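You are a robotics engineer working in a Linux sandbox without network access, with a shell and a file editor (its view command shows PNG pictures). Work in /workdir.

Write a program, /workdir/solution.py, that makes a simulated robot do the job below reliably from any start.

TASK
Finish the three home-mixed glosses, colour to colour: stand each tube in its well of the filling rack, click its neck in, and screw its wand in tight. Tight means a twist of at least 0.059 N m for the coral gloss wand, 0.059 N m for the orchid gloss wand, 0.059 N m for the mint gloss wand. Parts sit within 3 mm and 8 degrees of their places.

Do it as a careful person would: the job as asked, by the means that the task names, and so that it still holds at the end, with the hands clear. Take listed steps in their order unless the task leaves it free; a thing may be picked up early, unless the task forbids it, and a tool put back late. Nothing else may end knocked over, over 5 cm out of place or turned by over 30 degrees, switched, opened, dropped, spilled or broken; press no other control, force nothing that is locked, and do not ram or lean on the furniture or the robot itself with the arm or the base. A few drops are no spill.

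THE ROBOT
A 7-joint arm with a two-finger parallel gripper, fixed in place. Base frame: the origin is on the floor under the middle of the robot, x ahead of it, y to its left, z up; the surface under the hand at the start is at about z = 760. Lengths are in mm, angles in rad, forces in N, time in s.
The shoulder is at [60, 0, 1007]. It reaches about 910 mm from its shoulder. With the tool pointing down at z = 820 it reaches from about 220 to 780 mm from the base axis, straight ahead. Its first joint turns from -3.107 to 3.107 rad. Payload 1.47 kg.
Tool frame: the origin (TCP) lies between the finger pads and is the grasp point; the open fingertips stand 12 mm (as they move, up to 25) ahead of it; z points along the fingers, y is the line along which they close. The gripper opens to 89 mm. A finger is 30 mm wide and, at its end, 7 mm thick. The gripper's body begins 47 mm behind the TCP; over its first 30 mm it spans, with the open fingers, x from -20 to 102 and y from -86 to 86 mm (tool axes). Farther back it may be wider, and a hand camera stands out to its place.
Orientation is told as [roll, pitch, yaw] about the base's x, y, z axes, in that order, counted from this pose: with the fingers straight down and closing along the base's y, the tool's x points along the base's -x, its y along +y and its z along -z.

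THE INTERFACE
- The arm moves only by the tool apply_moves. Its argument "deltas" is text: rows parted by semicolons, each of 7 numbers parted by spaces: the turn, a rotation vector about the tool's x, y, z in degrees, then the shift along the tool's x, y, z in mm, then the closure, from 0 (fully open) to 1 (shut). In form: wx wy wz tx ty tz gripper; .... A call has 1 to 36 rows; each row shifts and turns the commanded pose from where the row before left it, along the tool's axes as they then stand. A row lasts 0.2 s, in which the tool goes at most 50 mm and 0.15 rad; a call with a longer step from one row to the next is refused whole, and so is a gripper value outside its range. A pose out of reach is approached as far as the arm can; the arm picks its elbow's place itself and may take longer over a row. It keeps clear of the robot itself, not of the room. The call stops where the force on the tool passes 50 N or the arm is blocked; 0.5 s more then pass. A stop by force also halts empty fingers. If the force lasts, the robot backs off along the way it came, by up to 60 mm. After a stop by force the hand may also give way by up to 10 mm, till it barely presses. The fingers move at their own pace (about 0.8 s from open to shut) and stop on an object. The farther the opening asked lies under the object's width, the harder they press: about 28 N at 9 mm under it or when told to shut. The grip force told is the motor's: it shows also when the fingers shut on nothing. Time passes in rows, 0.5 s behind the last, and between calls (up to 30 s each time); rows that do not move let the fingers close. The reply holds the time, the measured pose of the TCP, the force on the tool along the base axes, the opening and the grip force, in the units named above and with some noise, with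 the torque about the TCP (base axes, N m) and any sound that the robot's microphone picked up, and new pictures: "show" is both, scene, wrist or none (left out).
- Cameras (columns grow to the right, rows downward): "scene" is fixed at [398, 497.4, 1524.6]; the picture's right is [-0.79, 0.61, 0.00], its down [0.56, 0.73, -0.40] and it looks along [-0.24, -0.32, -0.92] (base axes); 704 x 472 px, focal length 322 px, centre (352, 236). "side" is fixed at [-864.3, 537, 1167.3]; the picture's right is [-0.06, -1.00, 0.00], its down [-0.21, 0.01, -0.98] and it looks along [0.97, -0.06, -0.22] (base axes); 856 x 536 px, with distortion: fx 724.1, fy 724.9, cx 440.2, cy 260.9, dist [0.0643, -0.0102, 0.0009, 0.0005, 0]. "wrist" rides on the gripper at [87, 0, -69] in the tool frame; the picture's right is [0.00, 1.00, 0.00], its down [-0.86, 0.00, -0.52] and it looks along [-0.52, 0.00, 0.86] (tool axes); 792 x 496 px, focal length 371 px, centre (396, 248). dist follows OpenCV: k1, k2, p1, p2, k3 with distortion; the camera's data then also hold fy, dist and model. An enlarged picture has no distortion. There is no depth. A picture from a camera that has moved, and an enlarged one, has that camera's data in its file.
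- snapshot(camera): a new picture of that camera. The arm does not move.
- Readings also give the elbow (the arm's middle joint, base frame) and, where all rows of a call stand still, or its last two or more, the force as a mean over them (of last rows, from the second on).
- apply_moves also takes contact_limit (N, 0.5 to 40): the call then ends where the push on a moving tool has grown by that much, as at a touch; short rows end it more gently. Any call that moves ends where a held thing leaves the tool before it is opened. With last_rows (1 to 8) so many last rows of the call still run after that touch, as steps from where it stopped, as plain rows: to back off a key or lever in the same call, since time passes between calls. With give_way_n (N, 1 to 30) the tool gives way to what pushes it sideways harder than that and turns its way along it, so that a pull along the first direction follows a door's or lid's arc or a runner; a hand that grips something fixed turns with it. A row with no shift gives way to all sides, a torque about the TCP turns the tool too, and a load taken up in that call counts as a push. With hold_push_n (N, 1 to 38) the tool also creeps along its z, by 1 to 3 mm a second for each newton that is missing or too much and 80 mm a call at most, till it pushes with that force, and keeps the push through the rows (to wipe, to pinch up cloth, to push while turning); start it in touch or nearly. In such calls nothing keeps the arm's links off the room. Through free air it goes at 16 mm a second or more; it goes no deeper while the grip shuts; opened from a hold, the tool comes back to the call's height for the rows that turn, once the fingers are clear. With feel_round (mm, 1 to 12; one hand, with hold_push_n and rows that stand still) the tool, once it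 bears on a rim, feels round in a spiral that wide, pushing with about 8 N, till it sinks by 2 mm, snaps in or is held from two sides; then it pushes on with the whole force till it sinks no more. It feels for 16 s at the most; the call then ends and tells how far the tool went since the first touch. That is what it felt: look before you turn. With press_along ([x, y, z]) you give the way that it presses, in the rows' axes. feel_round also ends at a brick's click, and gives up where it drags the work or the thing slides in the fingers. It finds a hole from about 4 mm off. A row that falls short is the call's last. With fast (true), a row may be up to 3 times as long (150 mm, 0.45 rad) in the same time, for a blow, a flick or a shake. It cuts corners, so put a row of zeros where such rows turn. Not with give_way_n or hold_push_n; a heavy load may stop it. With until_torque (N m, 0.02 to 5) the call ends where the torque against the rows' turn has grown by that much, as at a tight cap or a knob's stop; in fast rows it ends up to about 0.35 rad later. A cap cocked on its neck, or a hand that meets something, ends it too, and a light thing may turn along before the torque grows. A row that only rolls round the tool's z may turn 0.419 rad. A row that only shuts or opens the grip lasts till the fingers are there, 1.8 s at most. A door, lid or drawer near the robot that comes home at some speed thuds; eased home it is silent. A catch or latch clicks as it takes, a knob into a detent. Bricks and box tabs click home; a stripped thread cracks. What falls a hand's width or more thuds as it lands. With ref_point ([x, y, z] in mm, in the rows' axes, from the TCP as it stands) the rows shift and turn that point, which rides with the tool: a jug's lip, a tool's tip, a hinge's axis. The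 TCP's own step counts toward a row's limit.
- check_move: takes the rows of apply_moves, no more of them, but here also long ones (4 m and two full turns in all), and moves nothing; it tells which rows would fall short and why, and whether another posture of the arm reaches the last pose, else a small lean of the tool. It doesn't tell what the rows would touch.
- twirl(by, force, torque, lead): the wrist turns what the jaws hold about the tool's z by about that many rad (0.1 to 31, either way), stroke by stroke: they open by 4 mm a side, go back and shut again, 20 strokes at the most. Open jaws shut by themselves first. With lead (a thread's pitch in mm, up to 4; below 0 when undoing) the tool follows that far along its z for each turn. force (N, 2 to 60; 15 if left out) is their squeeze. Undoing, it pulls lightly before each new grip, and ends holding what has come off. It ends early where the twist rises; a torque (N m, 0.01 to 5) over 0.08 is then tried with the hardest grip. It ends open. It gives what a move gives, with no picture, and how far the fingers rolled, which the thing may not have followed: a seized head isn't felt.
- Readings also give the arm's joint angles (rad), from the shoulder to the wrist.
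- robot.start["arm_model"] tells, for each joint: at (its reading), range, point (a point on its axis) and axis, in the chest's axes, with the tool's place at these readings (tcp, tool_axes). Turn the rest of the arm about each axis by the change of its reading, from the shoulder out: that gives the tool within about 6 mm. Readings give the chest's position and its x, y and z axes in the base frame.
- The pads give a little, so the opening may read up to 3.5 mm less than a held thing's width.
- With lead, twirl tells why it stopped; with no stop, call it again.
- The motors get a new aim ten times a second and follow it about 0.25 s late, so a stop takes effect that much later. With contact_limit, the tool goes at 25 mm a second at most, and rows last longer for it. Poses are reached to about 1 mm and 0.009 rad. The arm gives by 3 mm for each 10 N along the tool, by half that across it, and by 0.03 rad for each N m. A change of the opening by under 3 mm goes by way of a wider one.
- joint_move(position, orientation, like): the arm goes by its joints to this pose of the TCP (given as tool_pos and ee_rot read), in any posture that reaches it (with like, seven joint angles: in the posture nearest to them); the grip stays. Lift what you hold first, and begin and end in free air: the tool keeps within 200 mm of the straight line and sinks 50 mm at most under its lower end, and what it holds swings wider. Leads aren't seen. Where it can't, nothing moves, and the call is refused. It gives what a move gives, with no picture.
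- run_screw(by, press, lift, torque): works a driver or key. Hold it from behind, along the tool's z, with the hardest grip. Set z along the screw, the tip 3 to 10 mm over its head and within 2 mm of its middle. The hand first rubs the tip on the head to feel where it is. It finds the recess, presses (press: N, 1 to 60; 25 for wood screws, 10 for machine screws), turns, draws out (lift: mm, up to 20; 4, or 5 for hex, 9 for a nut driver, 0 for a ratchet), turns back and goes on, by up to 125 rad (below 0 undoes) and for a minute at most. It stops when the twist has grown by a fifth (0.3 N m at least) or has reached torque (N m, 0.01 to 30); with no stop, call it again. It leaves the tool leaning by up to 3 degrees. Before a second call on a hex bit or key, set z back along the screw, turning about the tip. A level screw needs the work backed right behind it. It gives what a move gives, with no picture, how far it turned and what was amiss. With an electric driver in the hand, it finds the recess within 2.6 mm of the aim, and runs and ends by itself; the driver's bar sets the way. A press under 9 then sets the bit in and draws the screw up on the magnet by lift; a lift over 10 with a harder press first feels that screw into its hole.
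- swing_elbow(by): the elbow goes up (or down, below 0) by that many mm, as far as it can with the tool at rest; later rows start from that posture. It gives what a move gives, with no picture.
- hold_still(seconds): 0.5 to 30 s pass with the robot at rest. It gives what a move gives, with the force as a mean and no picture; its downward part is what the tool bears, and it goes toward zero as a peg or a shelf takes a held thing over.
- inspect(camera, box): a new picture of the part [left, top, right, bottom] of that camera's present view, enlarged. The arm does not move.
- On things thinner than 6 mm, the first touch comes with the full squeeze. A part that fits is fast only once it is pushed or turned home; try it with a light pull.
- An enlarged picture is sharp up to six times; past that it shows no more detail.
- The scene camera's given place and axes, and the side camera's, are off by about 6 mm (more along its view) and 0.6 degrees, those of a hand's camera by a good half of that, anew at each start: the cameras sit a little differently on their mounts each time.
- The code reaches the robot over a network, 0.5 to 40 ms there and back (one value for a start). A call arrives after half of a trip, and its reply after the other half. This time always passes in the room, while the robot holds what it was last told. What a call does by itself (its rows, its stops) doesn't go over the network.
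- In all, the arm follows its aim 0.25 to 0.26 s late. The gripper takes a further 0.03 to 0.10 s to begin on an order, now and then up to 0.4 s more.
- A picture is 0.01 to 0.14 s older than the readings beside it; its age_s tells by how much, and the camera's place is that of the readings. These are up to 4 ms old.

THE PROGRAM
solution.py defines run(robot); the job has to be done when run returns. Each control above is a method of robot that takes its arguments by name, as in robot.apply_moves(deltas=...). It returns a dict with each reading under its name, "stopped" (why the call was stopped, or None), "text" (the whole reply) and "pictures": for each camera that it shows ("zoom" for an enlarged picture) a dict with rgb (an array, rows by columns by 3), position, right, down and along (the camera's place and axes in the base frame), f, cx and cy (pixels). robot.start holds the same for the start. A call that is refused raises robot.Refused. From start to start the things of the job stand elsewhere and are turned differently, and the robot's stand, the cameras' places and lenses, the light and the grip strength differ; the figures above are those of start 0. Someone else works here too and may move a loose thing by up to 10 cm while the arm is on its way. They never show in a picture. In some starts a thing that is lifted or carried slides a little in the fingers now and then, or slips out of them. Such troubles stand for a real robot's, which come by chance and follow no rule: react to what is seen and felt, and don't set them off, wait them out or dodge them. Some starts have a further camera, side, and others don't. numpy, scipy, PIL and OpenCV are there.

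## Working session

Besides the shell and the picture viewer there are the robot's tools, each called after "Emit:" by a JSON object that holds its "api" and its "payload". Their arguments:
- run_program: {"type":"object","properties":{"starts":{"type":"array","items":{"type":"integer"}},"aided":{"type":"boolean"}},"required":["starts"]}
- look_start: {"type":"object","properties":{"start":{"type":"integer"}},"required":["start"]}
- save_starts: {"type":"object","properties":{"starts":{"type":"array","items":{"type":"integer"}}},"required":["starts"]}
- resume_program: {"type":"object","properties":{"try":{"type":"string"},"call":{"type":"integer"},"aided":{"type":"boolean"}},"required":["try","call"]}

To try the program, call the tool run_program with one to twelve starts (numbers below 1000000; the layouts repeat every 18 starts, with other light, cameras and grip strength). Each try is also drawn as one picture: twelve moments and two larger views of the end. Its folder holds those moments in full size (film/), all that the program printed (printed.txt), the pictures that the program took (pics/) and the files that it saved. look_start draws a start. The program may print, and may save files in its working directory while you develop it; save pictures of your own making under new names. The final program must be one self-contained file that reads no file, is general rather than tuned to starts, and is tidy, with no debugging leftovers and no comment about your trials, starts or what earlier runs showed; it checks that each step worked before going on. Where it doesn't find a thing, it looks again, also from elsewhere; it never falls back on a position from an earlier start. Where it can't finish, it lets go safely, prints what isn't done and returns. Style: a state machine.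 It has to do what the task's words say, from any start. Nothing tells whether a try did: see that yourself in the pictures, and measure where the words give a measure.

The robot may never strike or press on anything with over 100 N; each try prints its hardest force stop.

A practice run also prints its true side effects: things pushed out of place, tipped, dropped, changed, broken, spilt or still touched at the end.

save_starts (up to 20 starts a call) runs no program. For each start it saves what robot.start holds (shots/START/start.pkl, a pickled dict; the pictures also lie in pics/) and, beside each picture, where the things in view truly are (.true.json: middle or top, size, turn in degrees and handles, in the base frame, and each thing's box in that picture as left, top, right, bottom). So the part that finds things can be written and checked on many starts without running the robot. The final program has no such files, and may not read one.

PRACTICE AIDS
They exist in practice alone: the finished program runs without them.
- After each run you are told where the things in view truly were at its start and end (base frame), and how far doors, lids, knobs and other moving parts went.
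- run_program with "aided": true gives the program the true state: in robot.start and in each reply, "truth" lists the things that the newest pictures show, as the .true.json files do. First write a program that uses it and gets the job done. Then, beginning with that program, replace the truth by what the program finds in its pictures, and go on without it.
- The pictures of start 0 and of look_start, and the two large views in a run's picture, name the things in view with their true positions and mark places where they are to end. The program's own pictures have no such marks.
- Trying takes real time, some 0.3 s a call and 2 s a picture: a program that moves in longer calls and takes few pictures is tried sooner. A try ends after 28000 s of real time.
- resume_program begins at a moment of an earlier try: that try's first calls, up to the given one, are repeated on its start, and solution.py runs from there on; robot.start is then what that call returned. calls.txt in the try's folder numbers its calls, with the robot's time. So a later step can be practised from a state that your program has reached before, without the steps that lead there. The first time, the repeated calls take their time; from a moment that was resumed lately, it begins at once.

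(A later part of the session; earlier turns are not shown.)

```bash
cd /workdir; cat dev/e7.py; cat dev/t3.py dev/t4.py; cat mp.py mont.py
```

```text
import pickle
from PIL import Image
def run(robot):
    log=open('log.txt','w')
    def P(*x): print(*x,file=log,flush=True)
    a=Arm(robot); T={}
    def note(rep):
        for t in rep.get('truth') or []: T[t['name']]=t
    note(robot.start)
    n=[0]
    def c(nm): return np.array(T[nm]['centre'],float)
    def pr(tag):
        r=a.reading; P(tag,r['time'],r['tool_pos'],'F',r['ft_force'],'op',r['opening'],r.get('heard'),(r['stopped'] or '')[:70])
    def pic(name,pt=None,half=100):
        if pt is None: rep=robot.snapshot(camera='wrist'); p=rep['pictures']['wrist']
        else:
            q=CAMERA_AXES.T@(a.measured_axes.T@(pt-a.measured_place)-CAMERA_PLACE); u,v=q[:2]/q[2]*370.7+[396,248]
            v=np.clip(v,half,496-half);u=np.clip(u,half*1.6,792-half*1.6)
            rep=robot.inspect(camera='wrist',box=[int(u-half*1.6),int(v-half),int(u+half*1.6),int(v+half)]); p=rep['pictures']['zoom']
        note(rep); n[0]+=1
        pickle.dump(dict(pic=p,rep={k:v for k,v in a.reading.items() if k!='pictures'},T=dict(T),truth=rep.get('truth')),open(f'{n[0]:03d}_{name}.pkl','wb'))
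    def view(name,pt,yaw,lean,dist,half):
        R=tool_axes(yaw,lean); p=pt-R@(CAMERA_PLACE+CAMERA_AXES@[0,-.15*dist,dist])
        if not a.reaches(p,yaw,lean): P('unreach',name); return
        a.go(p,yaw,lean,settle=2); pic(name+'_full') if name.endswith('0') else None; pic(name,pt,half)
    def held(nm,tag):
        t=T[nm]; P('   held',tag,np.round(a.measured_axes.T@(c(nm)-a.measured_place),1),t['yaw'],t['tilt'],'op',a.reading['opening'])
    try:
        for az in (25,65):
            az*=DEG; a.go([60+470*np.cos(az),470*np.sin(az),1090],az-np.pi,22*DEG,settle=2); pic('survey')
        rack=c('filling rack')+[0,0,17]; rack[:2]=np.round(rack[:2]/35.355)*35.355+(rack[:2]-np.round(rack[:2]/35.355)*35.355)
        for i,(y,l,d,h) in enumerate(((-45,18,300,140),(-135,24,300,90),(-135,0,230,115),(-225,-15,300,140),(-225,20,300,140))):
            view(f'cal{i}',rack,y*DEG,l*DEG,d,h)
        u=np.array([1,-1,0])/2**.5; v=np.array([1,1,0])/2**.5
        for kind in ('tube','neck','wand'):
          for col,k in (('coral',-62),('orchid',0),('mint',62)):
            nm=f'{col} gloss {kind}'; w=rack+k*u+9*v
            base='wand block' if kind=='wand' else 'tube board'
            ctr=c('mint gloss wand')+[0,0,35] if kind=='wand' else c('tube board')+[0,0,18]
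            a.go(at_height(a.place,max(a.place[2],940)))
            view(f'top_{kind}_{col}0',ctr,(T[nm]['yaw']-90)*DEG,22*DEG,260,110)
            for attempt in range(3):
                t=c(nm); yaw=(T[nm]['yaw']-90)*DEG; top=T[nm]['foot_top_z'][1]
                gz=top+dict(tube=3,neck=7,wand=0)[kind]; lift=dict(tube=50,neck=50,wand=70)[kind]
                for lean in np.arange(0,30,4)*DEG:
                    g=at_height(t,gz-15)-15*tool_axes(yaw,lean)[:,2]
                    if a.reaches(g,yaw,lean) and a.reaches(g+lift*UP,yaw,lean): break
                a.set_opening(38)
                a.go(at_height(g,top+40),yaw,lean,settle=2); pic(f'hover_{kind}_{col}')
                P(nm,'lean',round(lean/DEG),'moved',c(nm)-t)
                if np.linalg.norm(c(nm)-t)<3: break
            a.move(g,step=8,contact_limit=4); pr('down'); a.set_opening(0)
            ok=a.move(g+lift*UP,step=15); pr('lift'); R=a.axes
            pic(f'held_{kind}_{col}',a.place+R@[0,0,dict(tube=25,neck=15,wand=35)[kind]],dict(tube=85,neck=60,wand=100)[kind]); held(nm,'lifted')
            if not ok: P('LOST',T[nm]); pic('lost'); continue
            off=g-at_height(t,top); off=turn('z',-135*DEG-yaw)@off
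            final=dict(tube=826,neck=846,wand=881)[kind]; hang=dict(tube=26,neck=8,wand=55)[kind]
            over=at_height(w,final+hang+8)+off
            ok=a.move(at_height(a.place,max(over[2],dict(tube=905,neck=885,wand=945)[kind])),step=20) and a.move(at_height(over,a.place[2]),-135*DEG,step=25) and a.move(over,settle=2); pr('carry')
            pic(f'over_{kind}_{col}',a.place+a.axes@[0,0,dict(tube=35,neck=25,wand=45)[kind]],dict(tube=85,neck=70,wand=100)[kind]); held(nm,'over')
            if not ok: P('LOST',T[nm]); pic('lost'); continue
            a.move(over-(hang+14)*UP,step=2,contact_limit=dict(tube=12,neck=15,wand=6)[kind]); pr('insert'); P('   short by',round(a.measured_place[2]-final-off[2],1))
            if kind=='wand':
                import time; t0=time.time()
                a.reading=robot.twirl(by=20,lead=2.0,torque=0.075); a.adopt_measured_pose(); P(a.reading['text'].split('\n')[-3:],a.reading['time'],time.time()-t0)
            a.set_opening(38); a.go(a.place+45*UP); a.go(a.place,-135*DEG,0,settle=2)
            pic(f'set_{kind}_{col}',at_height(w,final-15),70); P('   set',T[nm])
    except Setback as e:
        P('setback',e)
import pickle,numpy as np,cv2,glob,sys
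from scipy.spatial.transform import Rotation as Rot
from scipy.optimize import least_squares
R0=np.diag([-1.,1.,-1.])
D=[pickle.load(open(f,'rb')) for f in sorted(glob.glob('runs/003_start0/r?_z.pkl'))]
allv=[pickle.load(open(f,'rb')) for f in sorted(glob.glob('runs/003_start0/[rbw]?.pkl'))]
def axes(c):
    A=np.array([c['right'],c['down'],c['along']]).T; u,s,v=np.linalg.svd(A); return u@v
def res(x):
    o=[]
    for d in allv:
        c=d['pic'];st=d['rep']; R=Rot.from_euler('xyz',st['ee_rot']+x[3:6]).as_matrix()@R0
        o+=list(c['position']-(st['tool_pos']+x[:3]+R@x[6:9])); o+=list(200*Rot.from_matrix(axes(c).T@R@Rot.from_rotvec(x[9:12]).as_matrix()@np.array([[0,1,0],[-.856,0,-.517],[-.517,0,.856]]).T).as_rotvec())
    return o
r=least_squares(res,np.zeros(12)); print(np.round(r.x,4),np.std(r.fun))
def cam(c,dx):
    A=axes(c); return c['position']+A@dx[:3],A@Rot.from_rotvec(dx[3:6]).as_matrix()
def proj(c,dx,P):
    p,A=cam(c,dx); q=(P-p)@A; return q[...,:2]/q[...,2:]*c['f']*(1+dx[6])+[c['cx']-.5,c['cy']-.5]
def back(c,dx,uv,z):
    p,A=cam(c,dx); d=np.c_[(uv-[c['cx']-.5,c['cy']-.5])/c['f']/(1+dx[6]),np.ones(len(uv))]@A.T
    return p+d*((z-p[2])/d[:,2])[:,None]
def frame(x):
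    return np.array(x[:3]),Rot.from_euler('z',x[3]).as_matrix()
def rect(cx,cy,w,h,m=2,n=12):
    P=[];N=[]
    for s in(-1,1):
        for t in np.linspace(-w/2+m,w/2-m,n): P.append([cx+t,cy+s*h/2,0]);N.append([0,s,0])
        for t in np.linspace(-h/2+m,h/2-m,n): P.append([cx+s*w/2,cy+t,0]);N.append([s,0,0])
    return np.array(P),np.array(N,float)
def trace(c,dx,ch,P,N,reach):
    s=np.arange(-reach,reach+.01,.1); uv=proj(c,dx,P[:,None]+s[None,:,None]*N[:,None]).astype('f4')
    pr=cv2.remap(ch,uv[...,0],uv[...,1],cv2.INTER_CUBIC,borderValue=np.nan)
    g=-np.gradient(cv2.GaussianBlur(pr,(21,1),3,sigmaY=0.01),axis=1); ok=np.isfinite(g).all(1); g=np.nan_to_num(g)
    i=np.clip(g.argmax(1),1,len(s)-2); k=np.arange(len(P)); a,b,cc=g[k,i-1],g[k,i],g[k,i+1]
    t=s[i]+.1*np.clip((a-cc)/(2*(a-2*b+cc)-1e-9),-1,1)
    return proj(c,dx,P+t[:,None]*N),ok
def chroma(rgb):
    f=rgb.astype('f4'); return f.max(2)-f.min(2)
dx=np.zeros(7); x=np.array([322,393,794,-np.pi/4]); 
LAB=[rect(cx,-20,52,22) for cx in(-62,0,62)]; P=np.vstack([l[0] for l in LAB]);N=np.vstack([l[1] for l in LAB])
PO,NO=rect(0,0,200,70,5,20); W=[rect(cx,9,25,25) for cx in (-62,0,62)];PW=np.vstack([l[0] for l in W]);NW=np.vstack([l[1] for l in W])
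per=[x.copy() for d in D]; obs=[None]*len(D)
for k,d in enumerate(D):
    c=d['pic']
    for reach in(9,5,3,2,1.5,1.5):
        o,A=frame(per[k]); uv,ok=trace(c,dx,chroma(c['rgb']),o+P@A.T,N@A.T,reach)
        def rs(y):
            o,A=frame(y); return (((back(c,dx,uv[ok],y[2])-o)@A-P[ok])*N[ok]).sum(1)
        r=least_squares(rs,per[k],loss='soft_l1',f_scale=.2); per[k]=r.x
    obs[k]=(uv,ok); print(np.round(per[k],2),np.median(abs(r.fun)))
for usef,sel in ((1,range(7)),(0,range(7)),(0,[0,2,4]),(0,[0,3,4]),(0,[1,3,5]),(0,[0,3,4,5])):
    def rs(y):
        o,A=frame(y[:4]); dd=np.r_[y[4:10],y[10]*usef]
        return np.concatenate([(((back(D[k]['pic'],dd,obs[k][0][obs[k][1]],y[2])-o)@A-P[obs[k][1]])*N[obs[k][1]]).sum(1)-y[11] for k in sel]+[[(y[2]-794)*.02,y[10]]])
    r=least_squares(rs,np.r_[x,dx,0],loss='soft_l1',f_scale=.1,x_scale='jac'); y=r.x; print(list(sel),np.round(y[:3],2),np.round(np.degrees(y[3]),2),np.round(y[4:7],2),np.round(np.degrees(y[7:10]),3),np.round(y[10:],4),np.median(abs(r.fun)).round(3))
    if usef==0 and len(sel)==7: best=y
dd=np.r_[best[4:10],0]; o,A=frame(best[:4]); np.save('dev/cal0.npy',dd)
for d in D:
    c=d['pic']; g=c['rgb'].astype('f4')[...,2]
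    for nm,PP,NN,ch in(('lab',P,N,chroma(c['rgb'])),('out',PO,NO,g),('well',PW,NW,-g)):
        uv,ok=trace(c,dd,ch,o+PP@A.T,NN@A.T,2.5); Q=(back(c,dd,uv,o[2])-o)@A; e=((Q-PP)*NN).sum(1)
        print(nm,[round(float(np.median(e[ok&(NN@n>.5)])),2) if (ok&(NN@n>.5)).any() else None for n in([1,0,0],[-1,0,0],[0,1,0],[0,-1,0])],end=' ')
    print()
for k,d in enumerate(D):
    uv,ok=obs[k]; e=(((back(d['pic'],dd,uv,o[2])-o)@A-P)*N).sum(1); e[~ok]=np.nan
    print(np.round(np.median(e.reshape(3,2,2,12),axis=3).ravel(),2), np.nanmedian(np.std(e.reshape(12,12),axis=1)).round(2))
im=D[4]['pic']['rgb'].copy(); im=cv2.resize(im,None,fx=2,fy=2)
for u in obs[4][0]: cv2.circle(im,(int(u[0]*2+1),int(u[1]*2+1)),2,(0,0,255),-1)
cv2.imwrite('m.png',im[220:720,100:900,::-1])
import pickle,numpy as np,cv2,glob,sys
from scipy.spatial.transform import Rotation as Rot
from scipy.optimize import least_squares
R0=np.diag([-1.,1.,-1.])
D=[pickle.load(open(f,'rb')) for f in sorted(glob.glob('runs/003_start0/r?_z.pkl'))]
allv=[pickle.load(open(f,'rb')) for f in sorted(glob.glob('runs/003_start0/[rbw]?.pkl'))]
def axes(c):
    A=np.array([c['right'],c['down'],c['along']]).T; u,s,v=np.linalg.svd(A); return u@v
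def cam(c,dx):
    A=axes(c); return c['position']+A@dx[:3],A@Rot.from_rotvec(dx[3:6]).as_matrix()
def proj(c,dx,P):
    p,A=cam(c,dx); q=(P-p)@A; return q[...,:2]/q[...,2:]*c['f']*(1+dx[6])+[c['cx']-.5,c['cy']-.5]
def back(c,dx,uv,z):
    p,A=cam(c,dx); d=np.c_[(uv-[c['cx']-.5,c['cy']-.5])/c['f']/(1+dx[6]),np.ones(len(uv))]@A.T
    return p+d*((z-p[2])/d[:,2])[:,None]
def frame(x):
    return np.array(x[:3]),Rot.from_euler('z',x[3]).as_matrix()
def rect(cx,cy,w,h,m=2,n=12):
    P=[];N=[]
    for s in(-1,1):
        for t in np.linspace(-w/2+m,w/2-m,n): P.append([cx+t,cy+s*h/2,0]);N.append([0,s,0])
        for t in np.linspace(-h/2+m,h/2-m,n): P.append([cx+s*w/2,cy+t,0]);N.append([s,0,0])
    return np.array(P),np.array(N,float)
def trace(c,dx,ch,P,N,reach):
    s=np.arange(-reach,reach+.01,.1); uv=proj(c,dx,P[:,None]+s[None,:,None]*N[:,None]).astype('f4')
    pr=cv2.remap(ch,uv[...,0],uv[...,1],cv2.INTER_CUBIC,borderValue=np.nan)
    g=-np.gradient(cv2.GaussianBlur(pr,(21,1),3,sigmaY=0.01),axis=1); ok=np.isfinite(g).all(1); g=np.nan_to_num(g)
    i=np.clip(g.argmax(1),1,len(s)-2); k=np.arange(len(P)); a,b,cc=g[k,i-1],g[k,i],g[k,i+1]
    t=s[i]+.1*np.clip((a-cc)/(2*(a-2*b+cc)-1e-9),-1,1)
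    return proj(c,dx,P+t[:,None]*N),ok
def chroma(rgb):
    f=rgb.astype('f4'); return f.max(2)-f.min(2)
dx=np.zeros(7); x=np.array([322,393,794,-np.pi/4]); 
LAB=[rect(cx,-20,52,22) for cx in(-62,0,62)]; P=np.vstack([l[0] for l in LAB]);N=np.vstack([l[1] for l in LAB])
PO,NO=rect(0,0,200,70,5,20); W=[rect(cx,9,25,25) for cx in (-62,0,62)];PW=np.vstack([l[0] for l in W]);NW=np.vstack([l[1] for l in W])
per=[x.copy() for d in D]; obs=[None]*len(D)
for pat in ('r?_z','r?'):
  D=[pickle.load(open(f,'rb')) for f in sorted(glob.glob(f'runs/003_start0/{pat}.pkl'))]
  for k,d in enumerate(D):
    c=d['pic']
    for reach in(9,5,3,2,2):
        o,A=frame(per[k]); uv,ok=trace(c,dx,chroma(c['rgb']),o+P@A.T,N@A.T,reach)
        def rs(y):
            o,A=frame(y); return (((back(c,dx,uv[ok],y[2])-o)@A-P[ok])*N[ok]).sum(1)
        r=least_squares(rs,per[k],loss='soft_l1',f_scale=.2); per[k]=r.x
    obs[k]=(uv,ok); print(np.round(per[k][:3],2),np.degrees(per[k][3]).round(2),np.median(abs(r.fun)).round(3),c['f'],c['cx'],c['cy'],c['position'],c['rgb'].shape)
  for free in ([],[6],[6,7,8],[9],[6,7,8,9]):
    m=np.zeros(10);m[:6]=1;m[free]=1
    def rs(y):
        o,A=frame(y[:4]); dd=y[4:14]*m; out=[]
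        for k in range(7):
            c=D[k]['pic']; uv,ok=obs[k]; q=(uv[ok]-[c['cx']-.5,c['cy']-.5])/c['f']; q=q*(1+dd[9]*(q**2).sum(1,keepdims=True))+dd[7:9]
            out.append((((back(c,dd,q*c['f']+[c['cx']-.5,c['cy']-.5],y[2])-o)@A-P[ok])*N[ok]).sum(1)-y[14])
        return np.concatenate(out+[y[4:14]*(1-m)])
    r=least_squares(rs,np.r_[x,np.zeros(11)],x_scale='jac',method='lm'); y=r.x; print(free,np.round(y[:3],2),np.round(np.degrees(y[3]),2),np.round(y[4:7],2),np.round(np.degrees(y[7:10]),3),np.round(y[10:],4),np.median(abs(r.fun)).round(3),r.fun.std().round(3))
import sys,pickle,glob,numpy as np,cv2
out=sys.argv[1]; cols=int(sys.argv[2]); W=int(sys.argv[3]); crop=float(sys.argv[4]); fs=[f for p in sys.argv[5:] for f in sorted(glob.glob(p))]
ims=[]
for f in fs:
    im=pickle.load(open(f,'rb'))['pic']['rgb']; w=im.shape[1]; c=int(w*(1-crop)/2); im=im[:,c:w-c]
    im=cv2.resize(im,(W,int(im.shape[0]*W/im.shape[1])),interpolation=cv2.INTER_AREA)
    cv2.putText(im,f.split('start')[-1][:-4],(2,11),0,.38,(255,255,0),1); ims.append(im)
H=max(i.shape[0] for i in ims); M=np.zeros((H*((len(ims)+cols-1)//cols),W*cols,3),'u1')
for i,im in enumerate(ims): M[i//cols*H:i//cols*H+im.shape[0],i%cols*W:i%cols*W+W]=im
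cv2.imwrite(out,M[...,::-1])
import sys
from PIL import Image, ImageDraw
out=sys.argv[1]; cols=int(sys.argv[2]); W=int(sys.argv[3]); fs=sys.argv[4:]
ims=[Image.open(f).convert('RGB') for f in fs]
ims=[im.resize((W,int(im.height*W/im.width)),Image.LANCZOS) for im in ims]
H=max(im.height for im in ims); rows=(len(ims)+cols-1)//cols
M=Image.new('RGB',(W*cols,H*rows))
for i,im in enumerate(ims):
    ImageDraw.Draw(im).text((3,3),'/'.join(fs[i].split('/')[-3:]),fill=(255,255,0)); M.paste(im,((i%cols)*W,(i//cols)*H))
M.save(out)
```

```bash
cd /workdir; python mont.py m.png 3 640 $(for s in 0 1 2 3 4 5 6 7 8; do ls shots/$s/pics/*scene.png; done); ls shots/0 shots/0/pics; cat shots/0/pics/*scene.true.json | head -c 5000; python mp.py m2.png 3 640 1 'runs/009_start*/00[12]_survey.pkl'
```

```text
shots/0:
pics
start.pkl

shots/0/pics:
000_scene.json
000_scene.png
000_scene.true.json
000_side.json
000_side.png
000_side.true.json
000_wrist.json
000_wrist.png
000_wrist.true.json
{"time_s": 0.0, "things": [{"name": "coral gloss tube", "centre": [126.0, 585.0, 795.0], "size": [22.0, 22.0, 58.0], "yaw": -19.0, "tilt": 0, "foot_top_z": [766.0, 824.0], "box": [463, 319, 484, 335]}, {"name": "orchid gloss tube", "centre": [179.0, 567.0, 795.0], "size": [22.0, 22.0, 58.0], "yaw": -19.0, "tilt": 0, "foot_top_z": [766.0, 824.0], "box": [441, 328, 460, 343]}, {"name": "mint gloss tube", "centre": [73.0, 603.0, 795.0], "size": [22.0, 22.0, 58.0], "yaw": -19.0, "tilt": 0, "foot_top_z": [766.0, 824.0], "box": [485, 311, 507, 327]}, {"name": "coral gloss neck", "centre": [161.0, 514.0, 782.0], "size": [22.0, 22.0, 28.0], "yaw": -19.0, "tilt": 0, "foot_top_z": [768.0, 796.0], "box": [431, 307, 444, 319]}, {"name": "coral gloss wand", "centre": [453.0, 295.0, 815.0], "size": [21.0, 21.0, 90.0],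 "yaw": -38.0, "tilt": 0, "foot_top_z": [770.0, 860.0], "box": [268, 304, 282, 317]}, {"name": "orchid gloss neck", "centre": [55.0, 550.0, 782.0], "size": [22.0, 22.0, 28.0], "yaw": -19.0, "tilt": 0, "foot_top_z": [768.0, 796.0], "box": [474, 291, 488, 304]}, {"name": "orchid gloss wand", "centre": [540.0, 224.0, 815.0], "size": [21.0, 21.0, 90.0], "yaw": -38.0, "tilt": 0, "foot_top_z": [770.0, 860.0], "box": [215, 302, 231, 315]}, {"name": "mint gloss neck", "centre": [108.0, 532.0, 782.0], "size": [22.0, 22.0, 28.0], "yaw": -19.0, "tilt": 0, "foot_top_z": [768.0, 796.0], "box": [453, 299, 466, 311]}, {"name": "mint gloss wand", "centre": [497.0, 259.0, 815.0], "size": [21.0, 21.0, 90.0], "yaw": -38.0, "tilt": 0, "foot_top_z": [770.0, 860.0], "box": [242, 303, 256, 316]}, {"name": "tube board", "centre": [117.0, 558.0, 768.0], "size": [170.0, 105.0, 16.0], "yaw": -19.0, "tilt": 0, "foot_top_z": [760.0, 776.0], "box": [421, 285, 507, 352]}, {"name": "filling rack", "centre": [322.0, 393.0, 777.0], "size": [200.0, 70.0, 34.0], "yaw": -45.0, "tilt": 0, "foot_top_z": [760.0, 794.0], "box": [306, 293, 396, 336]}]}
```

View /workdir/m.png

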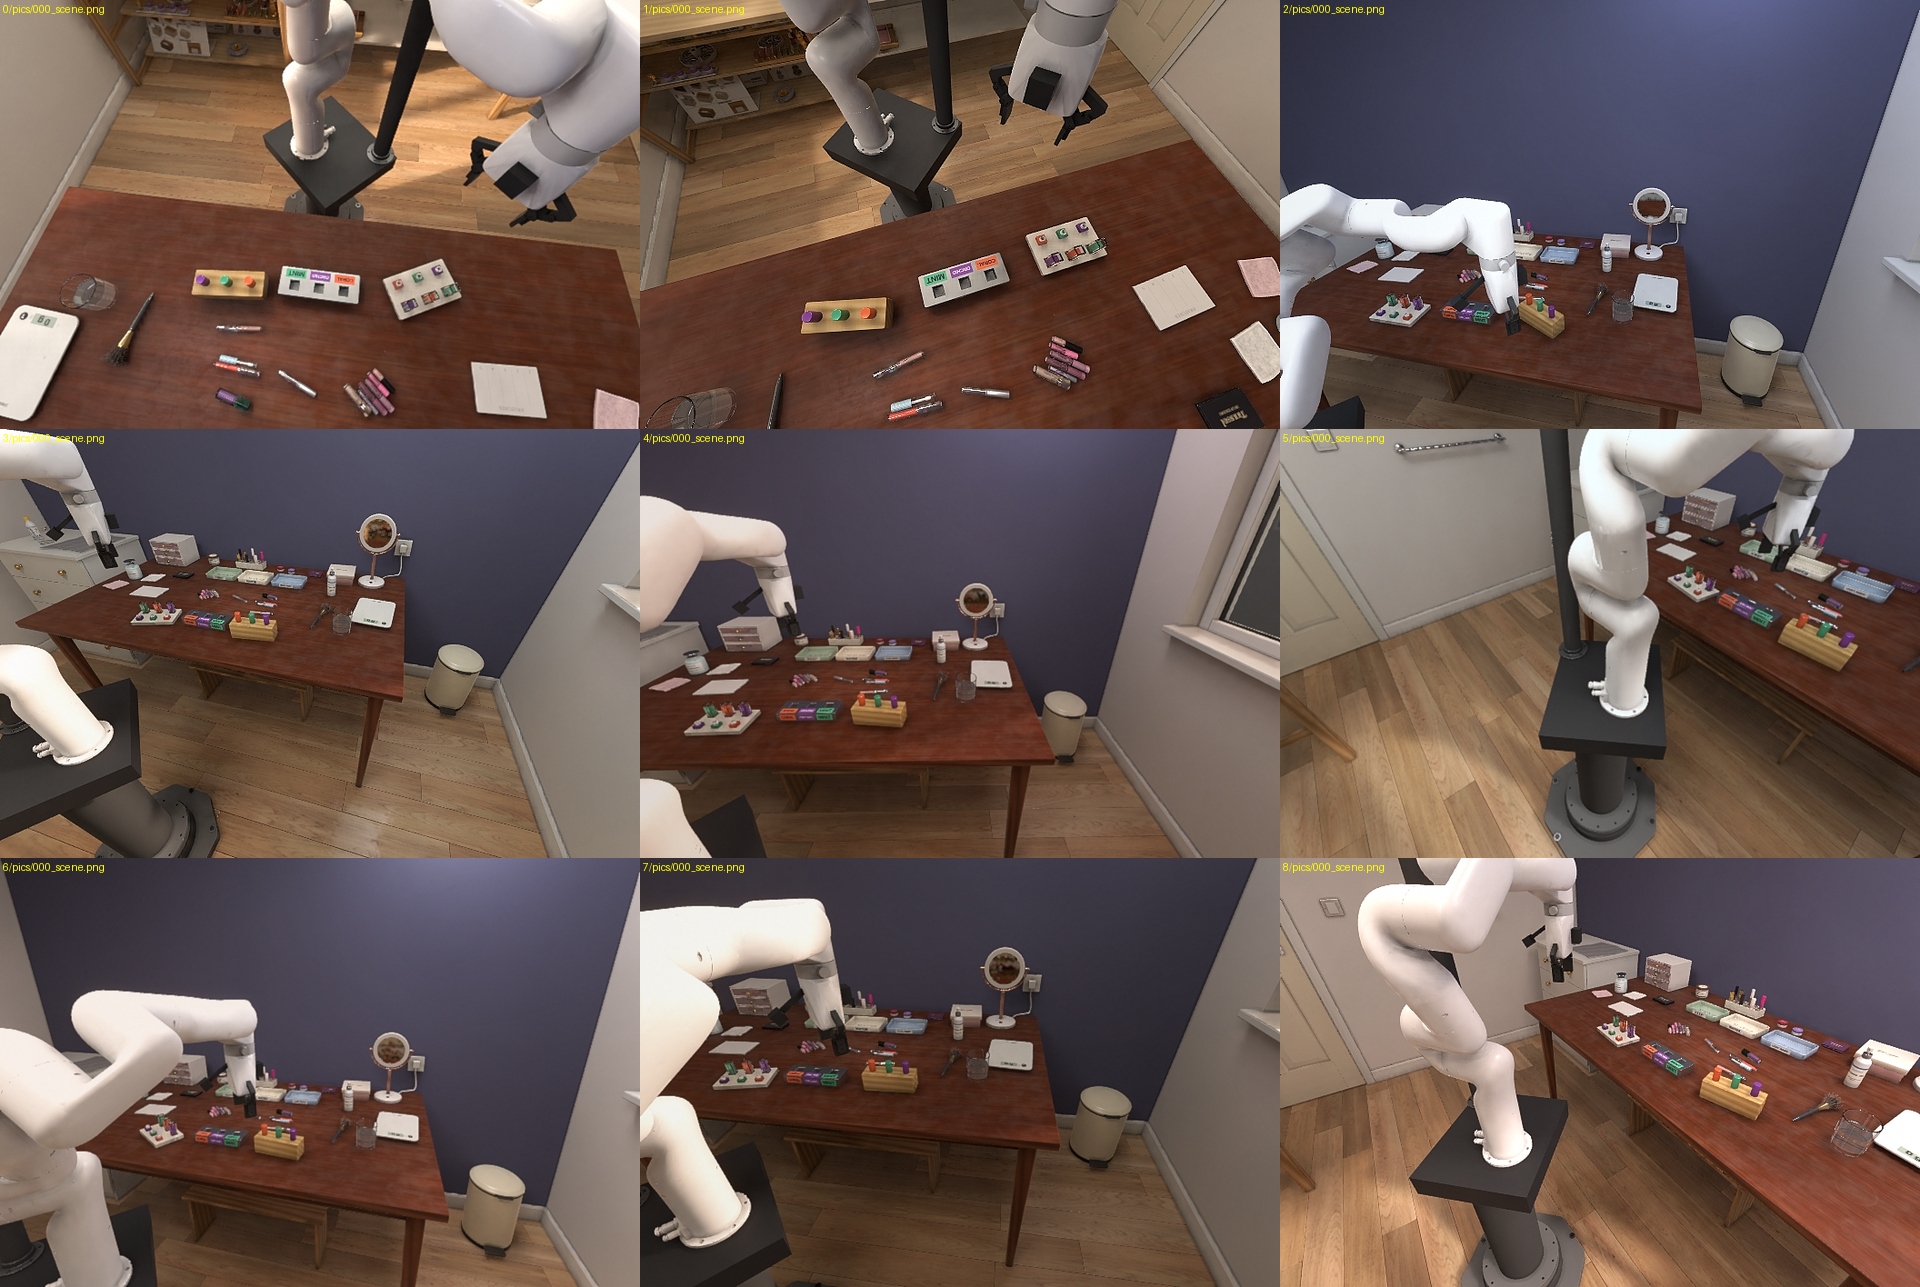

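View /workdir/m2.png

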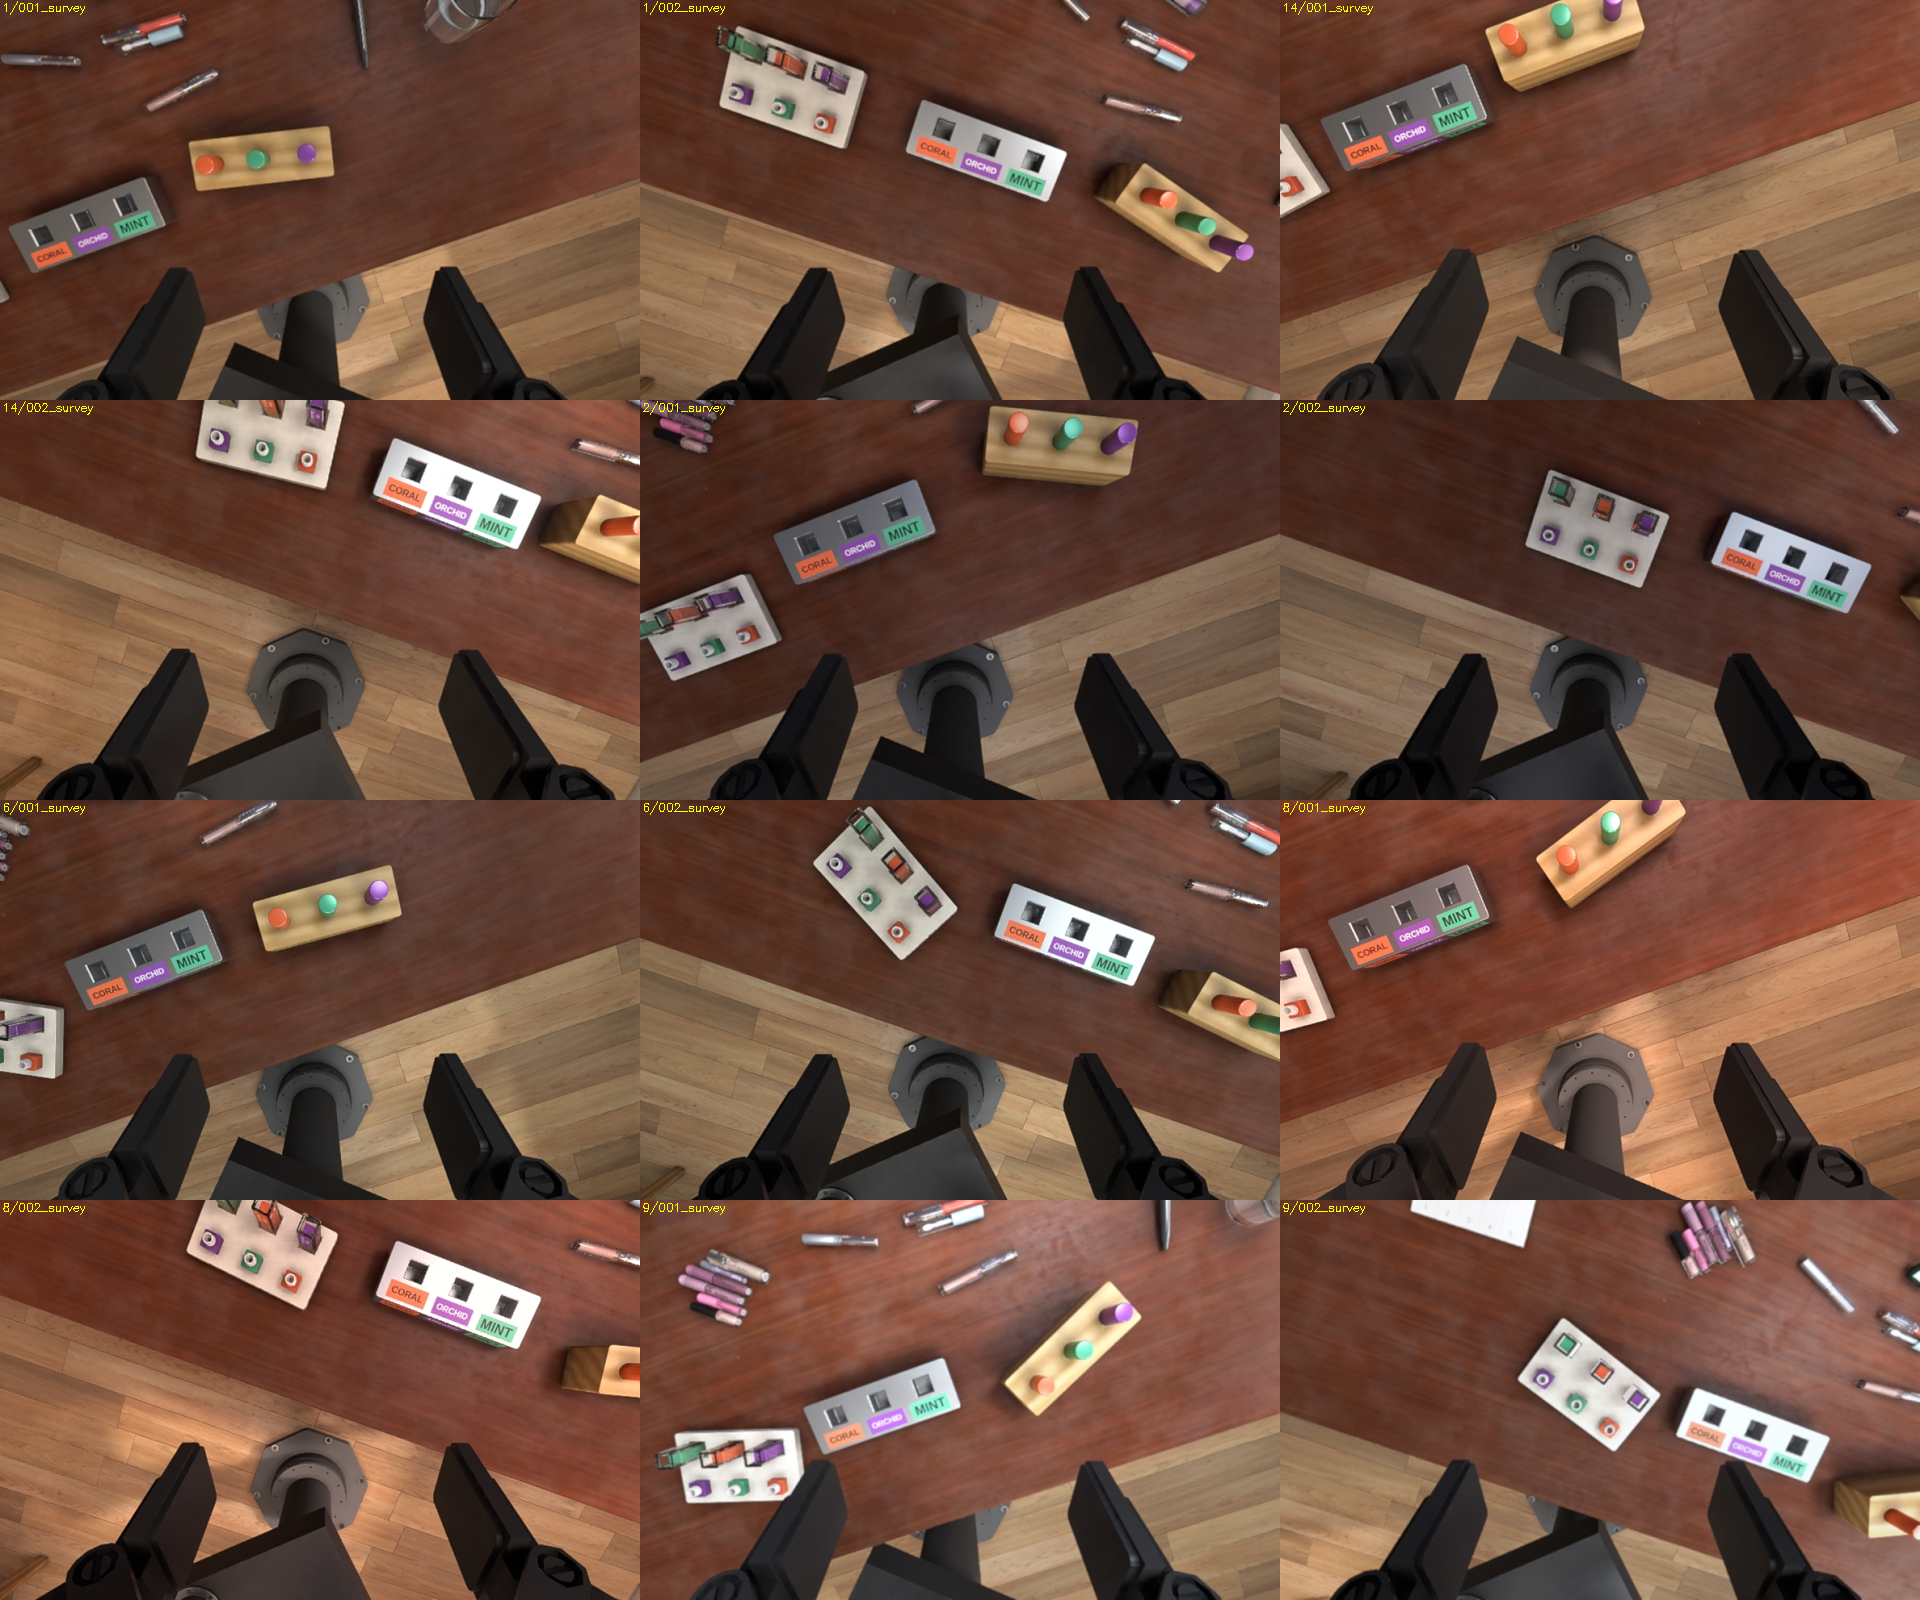

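```bash
cd /workdir; python mp.py m.png 3 640 1 'runs/009_start*/*top_tube_coral0.pkl' 'runs/009_start*/*top_wand_coral0.pkl';  python mp.py m2.png 6 320 0.55 'runs/009_start[12]/*held_*coral.pkl' 'runs/009_start[68]/*held_*orchid.pkl' 'runs/009_start[12]/*over_*coral.pkl' 'runs/009_start[68]/*over_*orchid.pkl'
```

```text
(no output)
```

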